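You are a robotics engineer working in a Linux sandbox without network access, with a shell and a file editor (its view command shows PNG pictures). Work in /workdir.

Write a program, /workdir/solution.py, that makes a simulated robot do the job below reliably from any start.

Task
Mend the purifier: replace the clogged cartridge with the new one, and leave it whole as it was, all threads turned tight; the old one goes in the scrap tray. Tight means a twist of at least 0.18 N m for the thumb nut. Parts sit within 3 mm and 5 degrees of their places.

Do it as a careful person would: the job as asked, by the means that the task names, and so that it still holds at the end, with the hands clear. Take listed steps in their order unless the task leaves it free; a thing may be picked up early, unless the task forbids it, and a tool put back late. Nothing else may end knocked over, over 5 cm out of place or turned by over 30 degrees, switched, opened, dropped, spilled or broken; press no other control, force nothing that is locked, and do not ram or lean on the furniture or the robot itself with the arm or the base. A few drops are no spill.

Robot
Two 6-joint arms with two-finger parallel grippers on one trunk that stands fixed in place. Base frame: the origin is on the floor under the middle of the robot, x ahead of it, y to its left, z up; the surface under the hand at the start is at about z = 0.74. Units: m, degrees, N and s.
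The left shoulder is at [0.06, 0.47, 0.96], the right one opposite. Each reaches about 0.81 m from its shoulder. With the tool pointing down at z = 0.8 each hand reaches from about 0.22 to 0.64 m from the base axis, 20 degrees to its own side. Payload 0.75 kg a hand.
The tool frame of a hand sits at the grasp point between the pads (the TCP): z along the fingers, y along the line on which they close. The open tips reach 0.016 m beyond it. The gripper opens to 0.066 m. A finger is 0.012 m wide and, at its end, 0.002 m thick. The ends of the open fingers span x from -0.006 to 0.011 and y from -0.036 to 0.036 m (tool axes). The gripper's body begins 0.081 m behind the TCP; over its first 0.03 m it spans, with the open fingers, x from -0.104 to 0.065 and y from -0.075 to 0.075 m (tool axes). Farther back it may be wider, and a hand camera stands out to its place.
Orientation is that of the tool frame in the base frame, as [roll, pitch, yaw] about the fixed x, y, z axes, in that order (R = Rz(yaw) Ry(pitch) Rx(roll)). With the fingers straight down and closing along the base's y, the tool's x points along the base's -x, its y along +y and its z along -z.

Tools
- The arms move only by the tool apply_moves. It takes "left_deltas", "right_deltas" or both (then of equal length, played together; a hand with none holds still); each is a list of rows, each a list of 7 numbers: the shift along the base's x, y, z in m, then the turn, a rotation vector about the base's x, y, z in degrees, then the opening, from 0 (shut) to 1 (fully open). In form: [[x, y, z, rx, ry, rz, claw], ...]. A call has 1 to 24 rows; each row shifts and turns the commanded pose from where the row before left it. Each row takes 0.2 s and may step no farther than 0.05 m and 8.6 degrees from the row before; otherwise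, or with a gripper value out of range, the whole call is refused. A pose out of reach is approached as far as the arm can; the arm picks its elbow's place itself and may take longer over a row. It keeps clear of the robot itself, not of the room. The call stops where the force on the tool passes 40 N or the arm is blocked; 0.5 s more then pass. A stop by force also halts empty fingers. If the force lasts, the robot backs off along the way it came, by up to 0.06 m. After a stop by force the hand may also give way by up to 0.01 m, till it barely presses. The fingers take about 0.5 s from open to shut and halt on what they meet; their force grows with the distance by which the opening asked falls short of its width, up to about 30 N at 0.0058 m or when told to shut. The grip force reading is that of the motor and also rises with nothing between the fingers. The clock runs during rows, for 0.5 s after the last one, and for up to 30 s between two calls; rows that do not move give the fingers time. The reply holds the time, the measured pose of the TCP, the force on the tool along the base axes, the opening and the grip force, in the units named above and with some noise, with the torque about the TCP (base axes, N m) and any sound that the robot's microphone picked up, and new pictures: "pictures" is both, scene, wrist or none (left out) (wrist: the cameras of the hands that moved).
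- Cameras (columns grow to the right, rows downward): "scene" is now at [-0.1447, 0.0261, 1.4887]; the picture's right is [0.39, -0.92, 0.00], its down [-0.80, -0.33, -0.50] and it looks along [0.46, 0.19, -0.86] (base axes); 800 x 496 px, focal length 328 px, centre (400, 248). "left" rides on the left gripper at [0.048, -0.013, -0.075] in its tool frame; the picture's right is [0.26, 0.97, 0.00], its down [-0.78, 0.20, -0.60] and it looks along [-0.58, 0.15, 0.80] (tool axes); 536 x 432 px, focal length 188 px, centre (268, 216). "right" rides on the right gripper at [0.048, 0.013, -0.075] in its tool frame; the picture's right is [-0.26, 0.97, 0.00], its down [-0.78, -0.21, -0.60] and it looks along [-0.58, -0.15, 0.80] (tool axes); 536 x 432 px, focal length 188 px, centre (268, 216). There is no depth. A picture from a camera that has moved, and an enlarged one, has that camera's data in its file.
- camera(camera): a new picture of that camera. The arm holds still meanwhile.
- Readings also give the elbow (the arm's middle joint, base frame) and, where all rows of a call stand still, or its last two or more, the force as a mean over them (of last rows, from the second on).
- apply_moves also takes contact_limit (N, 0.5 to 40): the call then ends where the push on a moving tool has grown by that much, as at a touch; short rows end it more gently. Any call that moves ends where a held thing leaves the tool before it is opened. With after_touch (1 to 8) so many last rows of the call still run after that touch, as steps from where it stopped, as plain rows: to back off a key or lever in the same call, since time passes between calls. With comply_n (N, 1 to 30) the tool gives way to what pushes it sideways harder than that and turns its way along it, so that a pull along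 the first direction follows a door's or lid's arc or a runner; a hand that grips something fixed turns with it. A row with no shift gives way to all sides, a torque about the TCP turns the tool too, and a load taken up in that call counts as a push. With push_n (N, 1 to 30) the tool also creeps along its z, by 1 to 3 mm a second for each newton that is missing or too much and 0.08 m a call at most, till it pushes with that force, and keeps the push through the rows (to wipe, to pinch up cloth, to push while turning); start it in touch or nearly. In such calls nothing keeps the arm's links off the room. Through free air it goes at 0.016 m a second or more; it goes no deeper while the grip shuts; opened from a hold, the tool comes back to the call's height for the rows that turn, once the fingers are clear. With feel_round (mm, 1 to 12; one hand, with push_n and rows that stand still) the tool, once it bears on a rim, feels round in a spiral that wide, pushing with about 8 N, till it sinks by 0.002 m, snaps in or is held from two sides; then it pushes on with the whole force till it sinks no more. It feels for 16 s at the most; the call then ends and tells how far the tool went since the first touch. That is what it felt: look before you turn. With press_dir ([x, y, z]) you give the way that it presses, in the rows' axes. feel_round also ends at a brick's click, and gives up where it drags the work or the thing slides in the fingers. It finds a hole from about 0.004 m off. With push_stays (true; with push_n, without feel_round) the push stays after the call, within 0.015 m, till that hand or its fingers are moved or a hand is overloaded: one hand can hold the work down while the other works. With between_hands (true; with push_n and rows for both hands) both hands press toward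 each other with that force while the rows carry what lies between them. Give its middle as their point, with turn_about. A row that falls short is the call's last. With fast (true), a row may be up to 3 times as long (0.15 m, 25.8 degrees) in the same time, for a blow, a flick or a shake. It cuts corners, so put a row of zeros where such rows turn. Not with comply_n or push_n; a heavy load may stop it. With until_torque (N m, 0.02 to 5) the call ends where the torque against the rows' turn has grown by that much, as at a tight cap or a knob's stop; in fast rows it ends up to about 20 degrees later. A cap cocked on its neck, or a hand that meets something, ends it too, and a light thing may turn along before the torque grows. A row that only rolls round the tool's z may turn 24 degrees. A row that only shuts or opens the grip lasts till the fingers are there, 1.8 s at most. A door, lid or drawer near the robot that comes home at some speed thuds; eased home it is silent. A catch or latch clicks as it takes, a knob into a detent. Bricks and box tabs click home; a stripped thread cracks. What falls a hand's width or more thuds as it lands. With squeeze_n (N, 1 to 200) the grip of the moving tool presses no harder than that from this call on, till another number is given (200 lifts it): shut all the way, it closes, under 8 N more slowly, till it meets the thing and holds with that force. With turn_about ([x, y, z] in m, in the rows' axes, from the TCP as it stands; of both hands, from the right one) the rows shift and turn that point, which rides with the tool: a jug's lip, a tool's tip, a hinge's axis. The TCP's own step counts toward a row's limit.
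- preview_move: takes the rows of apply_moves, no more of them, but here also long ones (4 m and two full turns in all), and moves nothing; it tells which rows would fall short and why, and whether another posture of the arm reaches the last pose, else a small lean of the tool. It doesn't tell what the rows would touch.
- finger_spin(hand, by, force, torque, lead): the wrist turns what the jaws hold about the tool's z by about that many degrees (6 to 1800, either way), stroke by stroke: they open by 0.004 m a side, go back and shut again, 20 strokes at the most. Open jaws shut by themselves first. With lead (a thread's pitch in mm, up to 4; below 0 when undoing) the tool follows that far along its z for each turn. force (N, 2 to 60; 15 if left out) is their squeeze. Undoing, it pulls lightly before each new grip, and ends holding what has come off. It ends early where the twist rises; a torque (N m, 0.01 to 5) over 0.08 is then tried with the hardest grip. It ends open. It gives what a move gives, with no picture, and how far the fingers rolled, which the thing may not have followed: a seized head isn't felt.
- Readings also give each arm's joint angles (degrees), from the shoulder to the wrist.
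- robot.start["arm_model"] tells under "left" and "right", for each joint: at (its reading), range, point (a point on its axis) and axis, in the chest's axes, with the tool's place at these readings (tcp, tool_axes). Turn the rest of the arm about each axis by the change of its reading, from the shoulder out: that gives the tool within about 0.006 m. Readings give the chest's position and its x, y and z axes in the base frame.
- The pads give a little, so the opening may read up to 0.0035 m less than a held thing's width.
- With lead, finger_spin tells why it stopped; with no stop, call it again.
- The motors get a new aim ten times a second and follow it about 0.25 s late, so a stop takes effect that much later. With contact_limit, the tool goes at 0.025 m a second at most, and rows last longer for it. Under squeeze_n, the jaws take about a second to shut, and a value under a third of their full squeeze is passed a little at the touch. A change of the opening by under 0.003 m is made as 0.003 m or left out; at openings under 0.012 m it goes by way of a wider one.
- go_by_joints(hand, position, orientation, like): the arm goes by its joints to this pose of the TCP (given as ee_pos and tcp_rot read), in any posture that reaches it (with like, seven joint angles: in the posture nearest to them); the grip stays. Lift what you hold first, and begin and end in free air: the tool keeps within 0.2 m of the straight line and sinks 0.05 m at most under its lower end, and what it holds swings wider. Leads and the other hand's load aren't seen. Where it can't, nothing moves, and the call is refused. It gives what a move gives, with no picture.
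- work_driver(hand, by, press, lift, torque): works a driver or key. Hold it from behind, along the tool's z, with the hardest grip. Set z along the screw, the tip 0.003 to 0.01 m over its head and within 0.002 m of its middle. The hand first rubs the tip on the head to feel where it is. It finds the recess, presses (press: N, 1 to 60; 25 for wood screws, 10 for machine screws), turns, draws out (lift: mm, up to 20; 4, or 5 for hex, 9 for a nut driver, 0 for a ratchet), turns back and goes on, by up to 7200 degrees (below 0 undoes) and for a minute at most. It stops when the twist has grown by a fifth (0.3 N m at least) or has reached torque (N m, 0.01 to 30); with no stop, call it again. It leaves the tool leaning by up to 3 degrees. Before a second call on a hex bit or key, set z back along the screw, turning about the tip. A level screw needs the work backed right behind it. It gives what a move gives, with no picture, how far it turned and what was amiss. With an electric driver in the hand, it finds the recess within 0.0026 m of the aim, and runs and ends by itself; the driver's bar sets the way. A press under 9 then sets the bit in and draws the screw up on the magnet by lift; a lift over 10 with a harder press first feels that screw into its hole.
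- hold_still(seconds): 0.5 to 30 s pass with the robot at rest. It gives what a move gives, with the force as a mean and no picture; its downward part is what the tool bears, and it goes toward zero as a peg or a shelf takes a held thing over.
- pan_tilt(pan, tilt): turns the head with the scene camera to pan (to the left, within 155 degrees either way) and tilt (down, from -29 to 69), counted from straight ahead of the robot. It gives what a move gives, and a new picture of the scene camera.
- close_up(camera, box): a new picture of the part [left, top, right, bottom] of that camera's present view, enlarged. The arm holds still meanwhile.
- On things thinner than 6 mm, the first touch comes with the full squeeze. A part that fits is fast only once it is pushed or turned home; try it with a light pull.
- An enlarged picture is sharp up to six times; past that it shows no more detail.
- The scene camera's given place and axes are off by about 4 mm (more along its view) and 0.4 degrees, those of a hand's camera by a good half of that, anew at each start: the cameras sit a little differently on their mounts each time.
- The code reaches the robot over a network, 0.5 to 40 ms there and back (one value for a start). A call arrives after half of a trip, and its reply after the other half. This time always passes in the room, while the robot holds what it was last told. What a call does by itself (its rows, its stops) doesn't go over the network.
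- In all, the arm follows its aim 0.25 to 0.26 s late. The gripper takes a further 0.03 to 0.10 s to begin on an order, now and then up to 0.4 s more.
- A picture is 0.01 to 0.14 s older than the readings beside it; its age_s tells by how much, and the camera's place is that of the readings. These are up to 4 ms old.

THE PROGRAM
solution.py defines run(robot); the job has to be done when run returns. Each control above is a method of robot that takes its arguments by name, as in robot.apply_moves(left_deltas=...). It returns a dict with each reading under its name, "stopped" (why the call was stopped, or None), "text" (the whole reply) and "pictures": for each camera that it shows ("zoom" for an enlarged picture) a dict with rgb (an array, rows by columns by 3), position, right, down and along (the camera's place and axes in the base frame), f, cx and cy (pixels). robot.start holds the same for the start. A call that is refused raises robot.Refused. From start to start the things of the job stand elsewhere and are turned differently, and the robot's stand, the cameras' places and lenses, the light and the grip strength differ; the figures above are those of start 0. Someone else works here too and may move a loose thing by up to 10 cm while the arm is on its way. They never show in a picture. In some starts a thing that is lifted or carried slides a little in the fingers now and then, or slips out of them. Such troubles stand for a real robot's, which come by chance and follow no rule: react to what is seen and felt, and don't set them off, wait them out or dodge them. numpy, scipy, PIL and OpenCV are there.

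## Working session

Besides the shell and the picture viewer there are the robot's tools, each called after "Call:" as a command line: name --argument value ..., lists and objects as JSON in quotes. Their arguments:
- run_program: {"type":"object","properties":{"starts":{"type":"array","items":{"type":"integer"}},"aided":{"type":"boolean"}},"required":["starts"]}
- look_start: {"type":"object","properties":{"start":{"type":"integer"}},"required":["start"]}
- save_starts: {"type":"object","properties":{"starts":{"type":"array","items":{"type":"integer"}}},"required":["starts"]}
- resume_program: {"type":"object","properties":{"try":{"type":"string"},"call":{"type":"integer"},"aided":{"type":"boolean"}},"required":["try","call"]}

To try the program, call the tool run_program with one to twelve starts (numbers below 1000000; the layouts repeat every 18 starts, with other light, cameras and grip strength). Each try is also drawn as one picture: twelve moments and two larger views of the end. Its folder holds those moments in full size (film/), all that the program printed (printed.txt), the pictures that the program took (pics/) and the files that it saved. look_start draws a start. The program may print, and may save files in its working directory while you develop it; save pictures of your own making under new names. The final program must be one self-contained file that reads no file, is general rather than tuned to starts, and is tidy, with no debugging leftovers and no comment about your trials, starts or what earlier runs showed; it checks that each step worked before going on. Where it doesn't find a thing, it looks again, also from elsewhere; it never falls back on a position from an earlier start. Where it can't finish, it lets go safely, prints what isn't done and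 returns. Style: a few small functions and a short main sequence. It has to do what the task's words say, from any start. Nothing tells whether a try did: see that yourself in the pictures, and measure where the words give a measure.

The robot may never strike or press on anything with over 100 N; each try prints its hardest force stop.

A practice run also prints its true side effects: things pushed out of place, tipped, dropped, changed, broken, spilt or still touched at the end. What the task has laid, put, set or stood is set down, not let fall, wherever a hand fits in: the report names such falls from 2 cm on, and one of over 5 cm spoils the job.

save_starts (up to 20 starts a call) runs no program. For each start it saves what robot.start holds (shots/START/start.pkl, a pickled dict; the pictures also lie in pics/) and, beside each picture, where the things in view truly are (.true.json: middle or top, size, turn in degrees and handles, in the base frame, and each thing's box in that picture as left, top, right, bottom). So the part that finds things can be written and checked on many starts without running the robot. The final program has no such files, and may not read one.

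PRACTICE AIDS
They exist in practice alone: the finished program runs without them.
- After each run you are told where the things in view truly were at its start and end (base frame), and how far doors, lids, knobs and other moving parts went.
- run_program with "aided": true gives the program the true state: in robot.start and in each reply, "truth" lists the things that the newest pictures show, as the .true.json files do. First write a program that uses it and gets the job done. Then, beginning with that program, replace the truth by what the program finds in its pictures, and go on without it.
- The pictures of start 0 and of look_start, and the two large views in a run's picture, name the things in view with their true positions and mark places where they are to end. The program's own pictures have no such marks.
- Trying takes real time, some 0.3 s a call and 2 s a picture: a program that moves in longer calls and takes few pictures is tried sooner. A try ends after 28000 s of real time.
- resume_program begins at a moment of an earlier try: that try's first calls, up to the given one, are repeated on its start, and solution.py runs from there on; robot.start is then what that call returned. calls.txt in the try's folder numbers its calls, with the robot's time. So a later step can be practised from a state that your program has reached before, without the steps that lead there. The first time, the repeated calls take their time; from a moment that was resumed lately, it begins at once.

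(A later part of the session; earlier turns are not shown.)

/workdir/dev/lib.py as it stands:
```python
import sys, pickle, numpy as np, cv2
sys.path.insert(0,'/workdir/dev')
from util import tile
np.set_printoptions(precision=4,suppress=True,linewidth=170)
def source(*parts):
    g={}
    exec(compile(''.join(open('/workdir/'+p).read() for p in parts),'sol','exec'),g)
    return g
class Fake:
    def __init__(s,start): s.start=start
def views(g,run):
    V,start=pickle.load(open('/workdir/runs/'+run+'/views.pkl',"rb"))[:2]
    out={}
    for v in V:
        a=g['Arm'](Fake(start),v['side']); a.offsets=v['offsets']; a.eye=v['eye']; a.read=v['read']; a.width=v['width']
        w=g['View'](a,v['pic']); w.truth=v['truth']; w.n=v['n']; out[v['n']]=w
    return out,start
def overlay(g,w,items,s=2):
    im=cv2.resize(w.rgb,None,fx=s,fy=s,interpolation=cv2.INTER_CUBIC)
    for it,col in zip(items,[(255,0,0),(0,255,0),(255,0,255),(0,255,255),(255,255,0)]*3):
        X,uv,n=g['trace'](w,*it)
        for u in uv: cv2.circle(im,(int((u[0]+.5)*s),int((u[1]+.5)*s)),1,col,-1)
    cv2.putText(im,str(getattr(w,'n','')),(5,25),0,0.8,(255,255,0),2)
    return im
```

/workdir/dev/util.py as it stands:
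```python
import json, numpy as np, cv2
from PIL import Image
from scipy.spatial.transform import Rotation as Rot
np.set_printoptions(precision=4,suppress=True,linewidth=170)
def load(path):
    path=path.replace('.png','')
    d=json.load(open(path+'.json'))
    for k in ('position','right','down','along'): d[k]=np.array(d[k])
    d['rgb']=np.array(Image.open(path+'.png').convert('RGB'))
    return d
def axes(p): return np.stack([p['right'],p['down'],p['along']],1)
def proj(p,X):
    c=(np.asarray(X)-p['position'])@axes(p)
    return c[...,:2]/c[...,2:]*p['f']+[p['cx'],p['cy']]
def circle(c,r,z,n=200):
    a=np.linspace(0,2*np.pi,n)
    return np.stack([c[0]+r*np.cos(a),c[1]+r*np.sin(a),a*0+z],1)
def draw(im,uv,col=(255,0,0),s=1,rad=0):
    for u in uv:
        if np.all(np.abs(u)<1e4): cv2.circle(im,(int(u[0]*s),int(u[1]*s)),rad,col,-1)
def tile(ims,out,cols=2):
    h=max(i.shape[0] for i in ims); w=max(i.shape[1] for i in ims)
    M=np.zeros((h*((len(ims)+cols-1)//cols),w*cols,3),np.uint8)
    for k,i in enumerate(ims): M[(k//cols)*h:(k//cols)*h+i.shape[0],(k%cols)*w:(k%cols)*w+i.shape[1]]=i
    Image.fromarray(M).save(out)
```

Call:
run_program --starts '[0,1,2,3,4,5,6,7,8,9,10,11]' --aided true

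```text
start 0: the program ran to its end; ended at 38 s after 33 calls; force stops 0; side effects: none; picture: runs/009_start0/film.png
truly, at the start (base frame, m): purifier base middle [0.506, 0.182, 0.811], turned -75.0 degrees; carbon block middle [0.504, 0.189, 0.849], turned -75.0 degrees; clear housing middle [0.504, 0.189, 0.812], turned -75.0 degrees; housing lid middle [0.504, 0.189, 0.864], turned -75.0 degrees; new cartridge middle [0.442, 0.328, 0.78], turned 44.0 degrees; thumb nut middle [0.504, 0.189, 0.879], turned -75.0 degrees; clogged cartridge middle [0.504, 0.189, 0.8], turned -75.0 degrees; filter scrap top [0.411, -0.176, 0.744], turned -96.0 degrees; parts board middle [0.41, 0.336, 0.752], turned -91.0 degrees; scrap tray middle [0.411, -0.176, 0.755], turned -96.0 degrees; leaflet middle [0.608, -0.157, 0.873], turned -90.0 degrees
truly, at the end (base frame, m): purifier base middle [0.506, 0.182, 0.811], turned -75.0 degrees; centring ring middle [0.504, 0.189, 0.766], turned -75.0 degrees; carbon block middle [0.504, 0.189, 0.849], turned -75.0 degrees; clear housing middle [0.504, 0.189, 0.812], turned -75.0 degrees; housing lid middle [0.504, 0.189, 0.864], turned -75.0 degrees; new cartridge middle [0.442, 0.328, 0.78], turned 44.0 degrees; thumb nut middle [0.504, 0.189, 0.879], turned -75.0 degrees; clogged cartridge middle [0.504, 0.189, 0.8], turned -75.0 degrees; filter scrap top [0.411, -0.176, 0.744], turned -96.0 degrees; parts board middle [0.41, 0.336, 0.752], turned -91.0 degrees; blue towel middle [0.839, 0.282, 0.77], its own corners [[0.913, 0.387, 0.754], [0.831, 0.3, 0.741], [0.836, 0.136, 0.741], [0.767, 0.316, 0.741]], 15% lying open; leaflet middle [0.608, -0.157, 0.873], turned -90.0 degrees; scrap tray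 middle [0.411, -0.176, 0.755], turned -96.0 degrees

start 1: the program ran to its end; ended at 38 s after 33 calls; force stops 0; side effects: none; picture: runs/009_start1/film.png
truly, at the start (base frame, m): purifier base middle [0.352, 0.033, 0.811], turned -126.0 degrees; centring ring middle [0.356, 0.039, 0.766], turned -126.0 degrees; centring ring middle [0.356, 0.039, 0.834], turned -126.0 degrees; carbon block middle [0.356, 0.039, 0.849], turned -126.0 degrees; clear housing middle [0.356, 0.039, 0.812], turned -126.0 degrees; housing lid middle [0.356, 0.039, 0.864], turned -126.0 degrees; new cartridge middle [0.416, 0.297, 0.759], turned 4.0 degrees; thumb nut middle [0.356, 0.039, 0.879], turned -126.0 degrees; clogged cartridge middle [0.356, 0.039, 0.8], turned -126.0 degrees; filter scrap top [0.379, -0.326, 0.744], turned -71.0 degrees; parts board middle [0.407, 0.195, 0.752], turned -91.0 degrees; scrap tray middle [0.379, -0.326, 0.755], turned -71.0 degrees; leaflet middle [0.623, -0.235, 0.873], turned -94.0 degrees
truly, at the end (base frame, m): purifier base middle [0.352, 0.033, 0.811], turned -126.0 degrees; centring ring middle [0.356, 0.039, 0.766], turned -126.0 degrees; centring ring middle [0.356, 0.039, 0.834], turned -126.0 degrees; carbon block middle [0.356, 0.039, 0.849], turned -126.0 degrees; clear housing middle [0.356, 0.039, 0.812], turned -126.0 degrees; housing lid middle [0.356, 0.039, 0.864], turned -126.0 degrees; new cartridge middle [0.416, 0.297, 0.759], turned 4.0 degrees; thumb nut middle [0.356, 0.039, 0.879], turned -126.0 degrees; clogged cartridge middle [0.356, 0.039, 0.8], turned -126.0 degrees; filter scrap top [0.379, -0.326, 0.744], turned -71.0 degrees; parts board middle [0.407, 0.195, 0.752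], turned -91.0 degrees; scrap tray middle [0.379, -0.326, 0.755], turned -71.0 degrees; leaflet middle [0.623, -0.235, 0.873], turned -94.0 degrees

start 2: the program ran to its end; ended at 38 s after 33 calls; force stops 0; side effects: none; picture: runs/009_start2/film.png
truly, at the start (base frame, m): purifier base middle [0.378, -0.032, 0.811], turned -63.0 degrees; centring ring middle [0.375, -0.025, 0.766], turned -63.0 degrees; centring ring middle [0.375, -0.025, 0.834], turned -63.0 degrees; carbon block middle [0.375, -0.025, 0.849], turned -63.0 degrees; clear housing middle [0.375, -0.025, 0.812], turned -63.0 degrees; housing lid middle [0.375, -0.025, 0.864], turned -63.0 degrees; new cartridge middle [0.476, 0.297, 0.78], turned 63.0 degrees; thumb nut middle [0.375, -0.025, 0.879], turned -63.0 degrees; clogged cartridge middle [0.375, -0.025, 0.8], turned -63.0 degrees; filter scrap top [0.415, -0.267, 0.744], turned -92.0 degrees; scrap tray middle [0.415, -0.267, 0.755], turned -92.0 degrees; leaflet middle [0.661, -0.204, 0.873], turned -83.0 degrees; parts board middle [0.501, 0.253, 0.752], turned -122.0 degrees
truly, at the end (base frame, m): purifier base middle [0.378, -0.032, 0.811], turned -63.0 degrees; centring ring middle [0.375, -0.025, 0.766], turned -63.0 degrees; centring ring middle [0.375, -0.025, 0.834], turned -63.0 degrees; carbon block middle [0.375, -0.025, 0.849], turned -63.0 degrees; clear housing middle [0.375, -0.025, 0.812], turned -63.0 degrees; housing lid middle [0.375, -0.025, 0.864], turned -63.0 degrees; new cartridge middle [0.476, 0.297, 0.78], turned 63.0 degrees; thumb nut middle [0.375, -0.025, 0.879], turned -63.0 degrees; clogged cartridge middle [0.375, -0.025, 0.8], turned -63.0 degrees; filter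 scrap top [0.415, -0.267, 0.744], turned -92.0 degrees; scrap tray middle [0.415, -0.267, 0.755], turned -92.0 degrees; leaflet middle [0.661, -0.204, 0.873], turned -83.0 degrees; parts board middle [0.501, 0.253, 0.752], turned -122.0 degrees

start 3: the program ran to its end; ended at 39 s after 33 calls; force stops 0; side effects: none; picture: runs/009_start3/film.png
truly, at the start (base frame, m): purifier base middle [0.336, 0.028, 0.811], turned -55.0 degrees; carbon block middle [0.331, 0.035, 0.849], turned -55.0 degrees; clear housing middle [0.331, 0.035, 0.812], turned -55.0 degrees; housing lid middle [0.331, 0.035, 0.864], turned -55.0 degrees; new cartridge middle [0.32, 0.219, 0.78], turned 138.0 degrees; thumb nut middle [0.331, 0.035, 0.879], turned -55.0 degrees; clogged cartridge middle [0.331, 0.035, 0.8], turned -55.0 degrees; filter scrap top [0.347, -0.356, 0.744], turned -66.0 degrees; parts board middle [0.36, 0.2, 0.752], turned -73.0 degrees; leaflet middle [0.573, -0.287, 0.873], turned -97.0 degrees; scrap tray middle [0.347, -0.356, 0.755], turned -66.0 degrees
truly, at the end (base frame, m): purifier base middle [0.336, 0.028, 0.811], turned -55.0 degrees; centring ring middle [0.331, 0.035, 0.766], turned -55.0 degrees; centring ring middle [0.331, 0.035, 0.834], turned -55.0 degrees; carbon block middle [0.331, 0.035, 0.849], turned -55.0 degrees; clear housing middle [0.331, 0.035, 0.812], turned -55.0 degrees; housing lid middle [0.331, 0.035, 0.864], turned -55.0 degrees; new cartridge middle [0.32, 0.219, 0.78], turned 138.0 degrees; thumb nut middle [0.331, 0.035, 0.879], turned -55.0 degrees; clogged cartridge middle [0.331, 0.035, 0.8], turned -55.0 degrees; filter scrap top [0.347, -0.356, 0.744], turned -66.0 degrees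; parts board middle [0.36, 0.2, 0.752], turned -73.0 degrees; scrap tray middle [0.347, -0.356, 0.755], turned -66.0 degrees; leaflet middle [0.573, -0.287, 0.873], turned -97.0 degrees

start 4: the program ran to its end; ended at 39 s after 33 calls; force stops 0; side effects: none; picture: runs/009_start4/film.png
truly, at the start (base frame, m): purifier base middle [0.479, 0.078, 0.811], turned -138.0 degrees; centring ring middle [0.485, 0.083, 0.766], turned -138.0 degrees; centring ring middle [0.485, 0.083, 0.834], turned -138.0 degrees; carbon block middle [0.485, 0.083, 0.849], turned -138.0 degrees; clear housing middle [0.485, 0.083, 0.812], turned -138.0 degrees; housing lid middle [0.485, 0.083, 0.864], turned -138.0 degrees; new cartridge middle [0.512, 0.219, 0.759], turned 82.0 degrees; thumb nut middle [0.485, 0.083, 0.879], turned -138.0 degrees; clogged cartridge middle [0.485, 0.083, 0.8], turned -138.0 degrees; filter scrap top [0.375, -0.314, 0.744], turned -70.0 degrees; scrap tray middle [0.375, -0.314, 0.755], turned -70.0 degrees; parts board middle [0.408, 0.25, 0.752], turned -90.0 degrees; leaflet middle [0.625, -0.253, 0.873], turned -82.0 degrees
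truly, at the end (base frame, m): purifier base middle [0.479, 0.078, 0.811], turned -138.0 degrees; centring ring middle [0.485, 0.083, 0.766], turned -138.0 degrees; centring ring middle [0.485, 0.083, 0.834], turned -138.0 degrees; carbon block middle [0.485, 0.083, 0.849], turned -138.0 degrees; clear housing middle [0.485, 0.083, 0.812], turned -138.0 degrees; housing lid middle [0.485, 0.083, 0.864], turned -138.0 degrees; new cartridge middle [0.512, 0.219, 0.759], turned 82.0 degrees; thumb nut middle [0.485, 0.083, 0.879], turned -138.0 degrees; clogged cartridge middle [0.485, 0.083, 0.8], turned -138.0 degrees; filter scrap top [0.375, -0.314, 0.744], turned -70.0 degrees; parts board middle [0.408, 0.25, 0.752], turned -90.0 degrees; scrap tray middle [0.375, -0.314, 0.755], turned -70.0 degrees; leaflet middle [0.625, -0.253, 0.873], turned -82.0 degrees; blue towel middle [0.839, 0.182, 0.77], its own corners [[0.913, 0.287, 0.754], [0.831, 0.201, 0.741], [0.836, 0.036, 0.741], [0.767, 0.217, 0.741]], 15% lying open

start 5: the program ran to its end; ended at 38 s after 33 calls; force stops 0; side effects: none; picture: runs/009_start5/film.png
truly, at the start (base frame, m): purifier base middle [0.358, 0.121, 0.811], turned -131.0 degrees; centring ring middle [0.363, 0.127, 0.766], turned -131.0 degrees; centring ring middle [0.363, 0.127, 0.834], turned -131.0 degrees; carbon block middle [0.363, 0.127, 0.849], turned -131.0 degrees; clear housing middle [0.363, 0.127, 0.812], turned -131.0 degrees; housing lid middle [0.363, 0.127, 0.864], turned -131.0 degrees; new cartridge middle [0.459, 0.324, 0.78], turned 142.0 degrees; thumb nut middle [0.363, 0.127, 0.879], turned -131.0 degrees; clogged cartridge middle [0.363, 0.127, 0.8], turned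 -131.0 degrees; filter scrap top [0.375, -0.232, 0.744], turned -96.0 degrees; parts board middle [0.408, 0.291, 0.752], turned -104.0 degrees; scrap tray middle [0.375, -0.232, 0.755], turned -96.0 degrees; leaflet middle [0.591, -0.189, 0.873], turned -86.0 degrees
truly, at the end (base frame, m): purifier base middle [0.358, 0.121, 0.811], turned -131.0 degrees; centring ring middle [0.363, 0.127, 0.766], turned -131.0 degrees; centring ring middle [0.363, 0.127, 0.834], turned -131.0 degrees; carbon block middle [0.363, 0.127, 0.849], turned -131.0 degrees; clear housing middle [0.363, 0.127, 0.812], turned -131.0 degrees; housing lid middle [0.363, 0.127, 0.864], turned -131.0 degrees; new cartridge middle [0.459, 0.324, 0.78], turned 142.0 degrees; thumb nut middle [0.363, 0.127, 0.879], turned -131.0 degrees; clogged cartridge middle [0.363, 0.127, 0.8], turned -131.0 degrees; filter scrap top [0.375, -0.232, 0.744], turned -96.0 degrees; parts board middle [0.408, 0.291, 0.752], turned -104.0 degrees; scrap tray middle [0.375, -0.232, 0.755], turned -96.0 degrees; leaflet middle [0.591, -0.189, 0.873], turned -86.0 degrees

start 6: the program ran to its end; ended at 38 s after 33 calls; force stops 0; side effects: none; picture: runs/009_start6/film.png
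truly, at the start (base frame, m): purifier base middle [0.413, -0.058, 0.811], turned -92.0 degrees; centring ring middle [0.413, -0.051, 0.766], turned -92.0 degrees; centring ring middle [0.413, -0.051, 0.834], turned -92.0 degrees; carbon block middle [0.413, -0.051, 0.849], turned -92.0 degrees; clear housing middle [0.413, -0.051, 0.812], turned -92.0 degrees; housing lid middle [0.413, -0.051, 0.864], turned -92.0 degrees; new cartridge middle [0.498, 0.174, 0.759], turned -50.0 degrees; thumb nut middle [0.413, -0.051, 0.879], turned -92.0 degrees; clogged cartridge middle [0.413, -0.051, 0.8], turned -92.0 degrees; filter scrap top [0.375, -0.411, 0.744], turned -85.0 degrees; parts board middle [0.419, 0.102, 0.752], turned -56.0 degrees; scrap tray middle [0.375, -0.411, 0.755], turned -85.0 degrees; leaflet middle [0.61, -0.274, 0.873], turned -93.0 degrees
truly, at the end (base frame, m): purifier base middle [0.413, -0.058, 0.811], turned -92.0 degrees; centring ring middle [0.413, -0.051, 0.766], turned -92.0 degrees; centring ring middle [0.413, -0.051, 0.834], turned -92.0 degrees; carbon block middle [0.413, -0.051, 0.849], turned -92.0 degrees; clear housing middle [0.413, -0.051, 0.812], turned -92.0 degrees; housing lid middle [0.413, -0.051, 0.864], turned -92.0 degrees; new cartridge middle [0.498, 0.174, 0.759], turned -50.0 degrees; thumb nut middle [0.413, -0.051, 0.879], turned -92.0 degrees; clogged cartridge middle [0.413, -0.051, 0.8], turned -92.0 degrees; filter scrap top [0.375, -0.411, 0.744], turned -85.0 degrees; parts board middle [0.419, 0.102, 0.752], turned -56.0 degrees; leaflet middle [0.61, -0.274, 0.873], turned -93.0 degrees; scrap tray middle [0.375, -0.411, 0.755], turned -85.0 degrees

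start 7: the program ran to its end; ended at 38 s after 33 calls; force stops 0; side effects: none; picture: runs/009_start7/film.png
truly, at the start (base frame, m): purifier base middle [0.398, 0.077, 0.811], turned -118.0 degrees; centring ring middle [0.401, 0.084, 0.766], turned -118.0 degrees; centring ring middle [0.401, 0.084, 0.834], turned -118.0 degrees; carbon block middle [0.401, 0.084, 0.849], turned -118.0 degrees; clear housing middle [0.401, 0.084, 0.812], turned -118.0 degrees; housing lid middle [0.401, 0.084, 0.864], turned -118.0 degrees; new cartridge middle [0.453, 0.271, 0.78], turned 61.0 degrees; thumb nut middle [0.401, 0.084, 0.879], turned -118.0 degrees; clogged cartridge middle [0.401, 0.084, 0.8], turned -118.0 degrees; filter scrap top [0.459, -0.314, 0.744], turned -91.0 degrees; scrap tray middle [0.459, -0.314, 0.755], turned -91.0 degrees; leaflet middle [0.646, -0.208, 0.873], turned -92.0 degrees; parts board middle [0.485, 0.251, 0.752], turned -79.0 degrees
truly, at the end (base frame, m): purifier base middle [0.398, 0.077, 0.811], turned -118.0 degrees; centring ring middle [0.401, 0.084, 0.766], turned -118.0 degrees; centring ring middle [0.401, 0.084, 0.834], turned -118.0 degrees; carbon block middle [0.401, 0.084, 0.849], turned -118.0 degrees; clear housing middle [0.401, 0.084, 0.812], turned -118.0 degrees; housing lid middle [0.401, 0.084, 0.864], turned -118.0 degrees; new cartridge middle [0.453, 0.271, 0.78], turned 61.0 degrees; thumb nut middle [0.401, 0.084, 0.879], turned -118.0 degrees; clogged cartridge middle [0.401, 0.084, 0.8], turned -118.0 degrees; filter scrap top [0.459, -0.314, 0.744], turned -91.0 degrees; parts board middle [0.485, 0.251, 0.752], turned -79.0 degrees; scrap tray middle [0.459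, -0.314, 0.755], turned -91.0 degrees; leaflet middle [0.646, -0.208, 0.873], turned -92.0 degrees

start 8: the program ran to its end; ended at 37 s after 33 calls; force stops 0; side effects: none; picture: runs/009_start8/film.png
truly, at the start (base frame, m): purifier base middle [0.424, 0.094, 0.811], turned -24.0 degrees; centring ring middle [0.417, 0.097, 0.766], turned -24.0 degrees; centring ring middle [0.417, 0.097, 0.834], turned -24.0 degrees; carbon block middle [0.417, 0.097, 0.849], turned -24.0 degrees; clear housing middle [0.417, 0.097, 0.812], turned -24.0 degrees; housing lid middle [0.417, 0.097, 0.864], turned -24.0 degrees; new cartridge middle [0.403, 0.359, 0.759], turned 173.0 degrees; thumb nut middle [0.417, 0.097, 0.879], turned -24.0 degrees; clogged cartridge middle [0.417, 0.097, 0.8], turned -24.0 degrees; filter scrap top [0.339, -0.302, 0.744], turned -83.0 degrees; parts board middle [0.373, 0.253, 0.752], turned -90.0 degrees; leaflet middle [0.545, -0.222, 0.873], turned -88.0 degrees; scrap tray middle [0.339, -0.302, 0.755], turned -83.0 degrees
truly, at the end (base frame, m): purifier base middle [0.424, 0.094, 0.811], turned -24.0 degrees; centring ring middle [0.417, 0.097, 0.766], turned -24.0 degrees; centring ring middle [0.417, 0.097, 0.834], turned -24.0 degrees; carbon block middle [0.417, 0.097, 0.849], turned -24.0 degrees; clear housing middle [0.417, 0.097, 0.812], turned -24.0 degrees; housing lid middle [0.417, 0.097, 0.864], turned -24.0 degrees; new cartridge middle [0.403, 0.359, 0.759], turned 173.0 degrees; thumb nut middle [0.417, 0.097, 0.879], turned -24.0 degrees; clogged cartridge middle [0.417, 0.097, 0.8], turned -24.0 degrees; filter scrap top [0.339, -0.302, 0.744], turned -83.0 degrees;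 parts board middle [0.373, 0.253, 0.752], turned -90.0 degrees; scrap tray middle [0.339, -0.302, 0.755], turned -83.0 degrees; leaflet middle [0.545, -0.222, 0.873], turned -88.0 degrees; blue towel middle [0.789, 0.182, 0.77], its own corners [[0.863, 0.287, 0.754], [0.781, 0.2, 0.741], [0.786, 0.036, 0.741], [0.717, 0.216, 0.741]], 15% lying open

start 9: the program ran to its end; ended at 38 s after 33 calls; force stops 0; side effects: none; picture: runs/009_start9/film.png
truly, at the start (base frame, m): purifier base middle [0.426, -0.132, 0.811], turned -139.0 degrees; centring ring middle [0.432, -0.127, 0.766], turned -139.0 degrees; centring ring middle [0.432, -0.127, 0.834], turned -139.0 degrees; carbon block middle [0.432, -0.127, 0.849], turned -139.0 degrees; clear housing middle [0.432, -0.127, 0.812], turned -139.0 degrees; housing lid middle [0.432, -0.127, 0.864], turned -139.0 degrees; new cartridge middle [0.428, 0.143, 0.78], turned -37.0 degrees; thumb nut middle [0.432, -0.127, 0.879], turned -139.0 degrees; clogged cartridge middle [0.432, -0.127, 0.8], turned -139.0 degrees; filter scrap top [0.443, -0.374, 0.744], turned -98.0 degrees; parts board middle [0.477, 0.137, 0.752], turned -110.0 degrees; scrap tray middle [0.443, -0.374, 0.755], turned -98.0 degrees; leaflet middle [0.659, -0.265, 0.873], turned -94.0 degrees
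truly, at the end (base frame, m): purifier base middle [0.426, -0.132, 0.811], turned -139.0 degrees; centring ring middle [0.432, -0.127, 0.766], turned -139.0 degrees; centring ring middle [0.432, -0.127, 0.834], turned -139.0 degrees; carbon block middle [0.432, -0.127, 0.849], turned -139.0 degrees; clear housing middle [0.432, -0.127, 0.812], turned -139.0 degrees; housing lid middle [0.432, -0.127, 0.864], turned -139.0 degrees; new cartridge middle [0.428, 0.143, 0.78], turned -37.0 degrees; thumb nut middle [0.432, -0.127, 0.879], turned -139.0 degrees; clogged cartridge middle [0.432, -0.127, 0.8], turned -139.0 degrees; filter scrap top [0.443, -0.374, 0.744], turned -98.0 degrees; leaflet middle [0.659, -0.265, 0.873], turned -94.0 degrees; scrap tray middle [0.443, -0.374, 0.755], turned -98.0 degrees; parts board middle [0.477, 0.137, 0.752], turned -110.0 degrees

start 10: the program ran to its end; ended at 38 s after 33 calls; force stops 0; side effects: none; picture: runs/009_start10/film.png
truly, at the start (base frame, m): purifier base middle [0.474, 0.122, 0.811], turned -113.0 degrees; centring ring middle [0.477, 0.129, 0.766], turned -113.0 degrees; centring ring middle [0.477, 0.129, 0.834], turned -113.0 degrees; carbon block middle [0.477, 0.129, 0.849], turned -113.0 degrees; clear housing middle [0.477, 0.129, 0.812], turned -113.0 degrees; housing lid middle [0.477, 0.129, 0.864], turned -113.0 degrees; new cartridge middle [0.386, 0.313, 0.78], turned -8.0 degrees; thumb nut middle [0.477, 0.129, 0.879], turned -113.0 degrees; clogged cartridge middle [0.477, 0.129, 0.8], turned -113.0 degrees; filter scrap top [0.328, -0.25, 0.744], turned -75.0 degrees; parts board middle [0.364, 0.284, 0.752], turned -89.0 degrees; scrap tray middle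 [0.328, -0.25, 0.755], turned -75.0 degrees; leaflet middle [0.561, -0.196, 0.873], turned -93.0 degrees
truly, at the end (base frame, m): purifier base middle [0.474, 0.122, 0.811], turned -113.0 degrees; centring ring middle [0.477, 0.129, 0.766], turned -113.0 degrees; centring ring middle [0.477, 0.129, 0.834], turned -113.0 degrees; carbon block middle [0.477, 0.129, 0.849], turned -113.0 degrees; clear housing middle [0.477, 0.129, 0.812], turned -113.0 degrees; housing lid middle [0.477, 0.129, 0.864], turned -113.0 degrees; new cartridge middle [0.386, 0.313, 0.78], turned -8.0 degrees; thumb nut middle [0.477, 0.129, 0.879], turned -113.0 degrees; clogged cartridge middle [0.477, 0.129, 0.8], turned -113.0 degrees; filter scrap top [0.328, -0.25, 0.744], turned -75.0 degrees; parts board middle [0.364, 0.284, 0.752], turned -89.0 degrees; leaflet middle [0.561, -0.196, 0.873], turned -93.0 degrees; scrap tray middle [0.328, -0.25, 0.755], turned -75.0 degrees; blue towel middle [0.789, 0.232, 0.77], its own corners [[0.863, 0.337, 0.754], [0.781, 0.251, 0.741], [0.786, 0.086, 0.741], [0.717, 0.267, 0.741]], 15% lying open

start 11: the program ran to its end; ended at 38 s after 33 calls; force stops 0; side effects: none; picture: runs/009_start11/film.png
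truly, at the start (base frame, m): purifier base middle [0.354, 0.022, 0.811], turned -75.0 degrees; centring ring middle [0.352, 0.029, 0.766], turned -75.0 degrees; centring ring middle [0.352, 0.029, 0.834], turned -75.0 degrees; carbon block middle [0.352, 0.029, 0.849], turned -75.0 degrees; clear housing middle [0.352, 0.029, 0.812], turned -75.0 degrees; housing lid middle [0.352, 0.029, 0.864], turned -75.0 degrees; new cartridge middle [0.4, 0.278, 0.78], turned -64.0 degrees; thumb nut middle [0.352, 0.029, 0.879], turned -75.0 degrees; clogged cartridge middle [0.352, 0.029, 0.8], turned -75.0 degrees; filter scrap top [0.341, -0.286, 0.744], turned -102.0 degrees; parts board middle [0.372, 0.25, 0.752], turned -98.0 degrees; leaflet middle [0.552, -0.209, 0.873], turned -91.0 degrees; scrap tray middle [0.341, -0.286, 0.755], turned -102.0 degrees
truly, at the end (base frame, m): purifier base middle [0.354, 0.022, 0.811], turned -75.0 degrees; centring ring middle [0.352, 0.029, 0.766], turned -75.0 degrees; centring ring middle [0.352, 0.029, 0.834], turned -75.0 degrees; carbon block middle [0.352, 0.029, 0.849], turned -75.0 degrees; clear housing middle [0.352, 0.029, 0.812], turned -75.0 degrees; housing lid middle [0.352, 0.029, 0.864], turned -75.0 degrees; new cartridge middle [0.4, 0.278, 0.78], turned -64.0 degrees; thumb nut middle [0.352, 0.029, 0.879], turned -75.0 degrees; clogged cartridge middle [0.352, 0.029, 0.8], turned -75.0 degrees; filter scrap top [0.341, -0.286, 0.744], turned -102.0 degrees; parts board middle [0.372, 0.25, 0.752], turned -98.0 degrees; leaflet middle [0.552, -0.209, 0.873], turned -91.0 degrees; scrap tray middle [0.341, -0.286, 0.755], turned -102.0 degrees
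```

```bash
cd /workdir && for k in 0 1 4 6 9; do echo == $k; grep -v '#' runs/009_start$k/out.txt; done; cd dev; cat > t30.py <<'E'
from lib import *
import sys
ims=[]
for k in map(int,sys.argv[2:]):
    V=pickle.load(open(f'/workdir/runs/009_start{k}/views.pkl','rb'))[0]
    ims+=[V[i]['pic']['rgb'] for i in eval(sys.argv[1])]
tile(ims,'/workdir/pics/a.png',3)
E
python3 t30.py 1,2,3 1 6 8
```

```text
== 0
cam 0.8751113196895259 [ 0.0022 -0.0007 -0.0033]
cam 0.7812296423389785 [ 0.0009 -0.0022  0.0017]
0.767279957682876 [0.5128 0.2014 0.7358] [-0.0293 -0.0554  0.998 ]
0.5590037999035382 [0.509  0.2001 0.7337] [-0.0195 -0.0163  0.9997]
0.7472120213256038 [0.5132 0.1976 0.738 ] [-0.0286 -0.0516  0.9983]
0.46087491204565656 [0.5095 0.1973 0.7354] [ 0.0087 -0.0094  0.9999]
[0.5032 0.1922 0.7388] [-0.0571 -0.6275  0.3283  2.0891  0.3903  5.665 ]
at [ 0.0008 -0.0007 -0.0001]
at [-0.0001 -0.0001  0.0004] [ 0.     -1.1742 -0.5699  0.     -0.1385  0.    ]
at [ 0.0004 -0.0002  0.0017]
at [ 0.0006 -0.0002  0.0019] [ 0.     -1.0957 -1.0029  0.      0.3704  0.    ]
at [-0.0005  0.0006  0.0006]
at [ 0.0006 -0.0001  0.0019] [ 0.     -1.1522 -1.1316  0.      0.3588  0.    ]
== 1
cam 0.8501080637829261 [-0.001  -0.0016 -0.0023]
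cam 0.8733524226120495 [-0.0004  0.0011 -0.0029]
0.8325086887740716 [0.3549 0.0262 0.739 ] [-0.0017  0.0342  0.9994]
0.7940178260219701 [0.3556 0.0271 0.7396] [-0.0036  0.0301  0.9995]
0.7690862264253431 [0.3533 0.0281 0.7376] [0.0016 0.0355 0.9994]
0.7827823518515344 [0.3532 0.0277 0.7383] [-0.0014  0.0344  0.9994]
[0.3536 0.0398 0.7391] [ 0.0041  0.2207 -0.6967 -1.0923  2.0939 -1.5049]
at [0.0001 0.0011 0.0003]
at [ 0.0001  0.001  -0.0004] [ 0.     -0.8026 -1.1893  0.      0.3434  0.    ]
at [ 0.0001 -0.0001  0.0014]
at [0.0002 0.     0.0003] [ 0.     -0.9447 -1.0247  0.      0.0564  0.    ]
at [-0.      0.0008 -0.0005]
at [ 0.0003 -0.0002  0.0021] [ 0.     -0.967  -1.1192  0.      0.2014  0.    ]
== 4
cam 0.839105503600355 [-0.0021 -0.0015 -0.    ]
cam 0.8544555972272901 [-0.0016 -0.0001  0.0031]
0.7898359228754205 [0.4795 0.0848 0.7359] [ 0.0202 -0.0083  0.9998]
0.7661535673960969 [0.4782 0.0861 0.7379] [ 0.0208 -0.0071  0.9998]
0.7479908565265848 [0.4836 0.0852 0.737 ] [ 0.0184 -0.0088  0.9998]
0.749703305807393 [0.482 0.086 0.738] [ 0.0184 -0.0077  0.9998]
[0.4913 0.083  0.7399] [ 0.0178  0.4178 -1.104  -0.4631 -0.4231  3.2679]
at [ 0.0001 -0.0016 -0.0045]
at [-0.0002 -0.0007 -0.0055] [ 0.     -1.5716 -1.4111  0.      0.5318  0.    ]
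at [ 0.0008 -0.0003  0.0053]
at [ 0.0021 -0.001  -0.0001] [ 0.     -0.7954 -1.8207  0.      0.8499  0.    ]
at [ 0.0021 -0.0016  0.0143]
at [ 0.0033 -0.0022  0.0031] [ 0.      0.3483 -2.6249  0.      1.0618  0.    ]
== 6
cam 0.6887624403697321 [ 0.0025 -0.0011 -0.0018]
cam 0.7829041691750963 [0.0021 0.0004 0.0024]
0.634301497790737 [ 0.4183 -0.0708  0.7325] [-0.0015  0.0444  0.999 ]
0.715863173789288 [ 0.4195 -0.0682  0.7349] [-0.0065  0.0599  0.9982]
0.5802495522689637 [ 0.416  -0.0688  0.7333] [-0.0057  0.0271  0.9996]
0.6539055920830728 [ 0.4175 -0.0677  0.7349] [-0.0057  0.0559  0.9984]
[ 0.4159 -0.0467  0.7388] [ 0.1529  0.0172 -0.7447  2.1077 -1.4807  1.522 ]
at [-0.0003 -0.001  -0.0015]
at [ 0.0004 -0.     -0.0005] [ 0.     -0.5723 -2.0058  0.      0.9627  0.    ]
at [-0.0001  0.0014  0.0057]
at [ 0.0001  0.0003 -0.0023] [ 0.     -0.7206 -1.8667  0.      0.8989  0.    ]
at [-0.0006 -0.0001 -0.0019]
at [ 0.0005 -0.      0.0005] [ 0.     -1.0756 -1.8381  0.      0.9165  0.    ]
== 9
cam 0.8402377016153136 [0.0012 0.0008 0.0014]
cam 0.7850316495562094 [ 0.001   0.0011 -0.0006]
0.7720009909223905 [ 0.4284 -0.1289  0.7361] [0.0194 0.0047 0.9998]
0.759239808596634 [ 0.4307 -0.1289  0.7374] [0.0173 0.0005 0.9999]
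0.7715041311442802 [ 0.4273 -0.1292  0.7382] [0.0177 0.0058 0.9998]
0.7279213007098612 [ 0.4291 -0.1292  0.7383] [0.0163 0.0019 0.9999]
[ 0.4408 -0.1246  0.7407] [ 0.0148  1.0299 -2.1258 -0.5544  0.2358  1.4428]
at [-0.0006  0.0012  0.0011]
at [0.0002 0.0001 0.0008] [ 0.     -1.3176 -0.7425  0.      0.259   0.    ]
at [0.0008 0.0009 0.0025]
at [ 0.0007 -0.0007 -0.0004] [ 0.     -1.6218 -0.1739  0.     -0.165   0.    ]
at [-0.0003 -0.0009  0.0018]
at [0.0003 0.0005 0.0012] [ 0.     -1.4285 -0.6466  0.      0.2533  0.    ]
```

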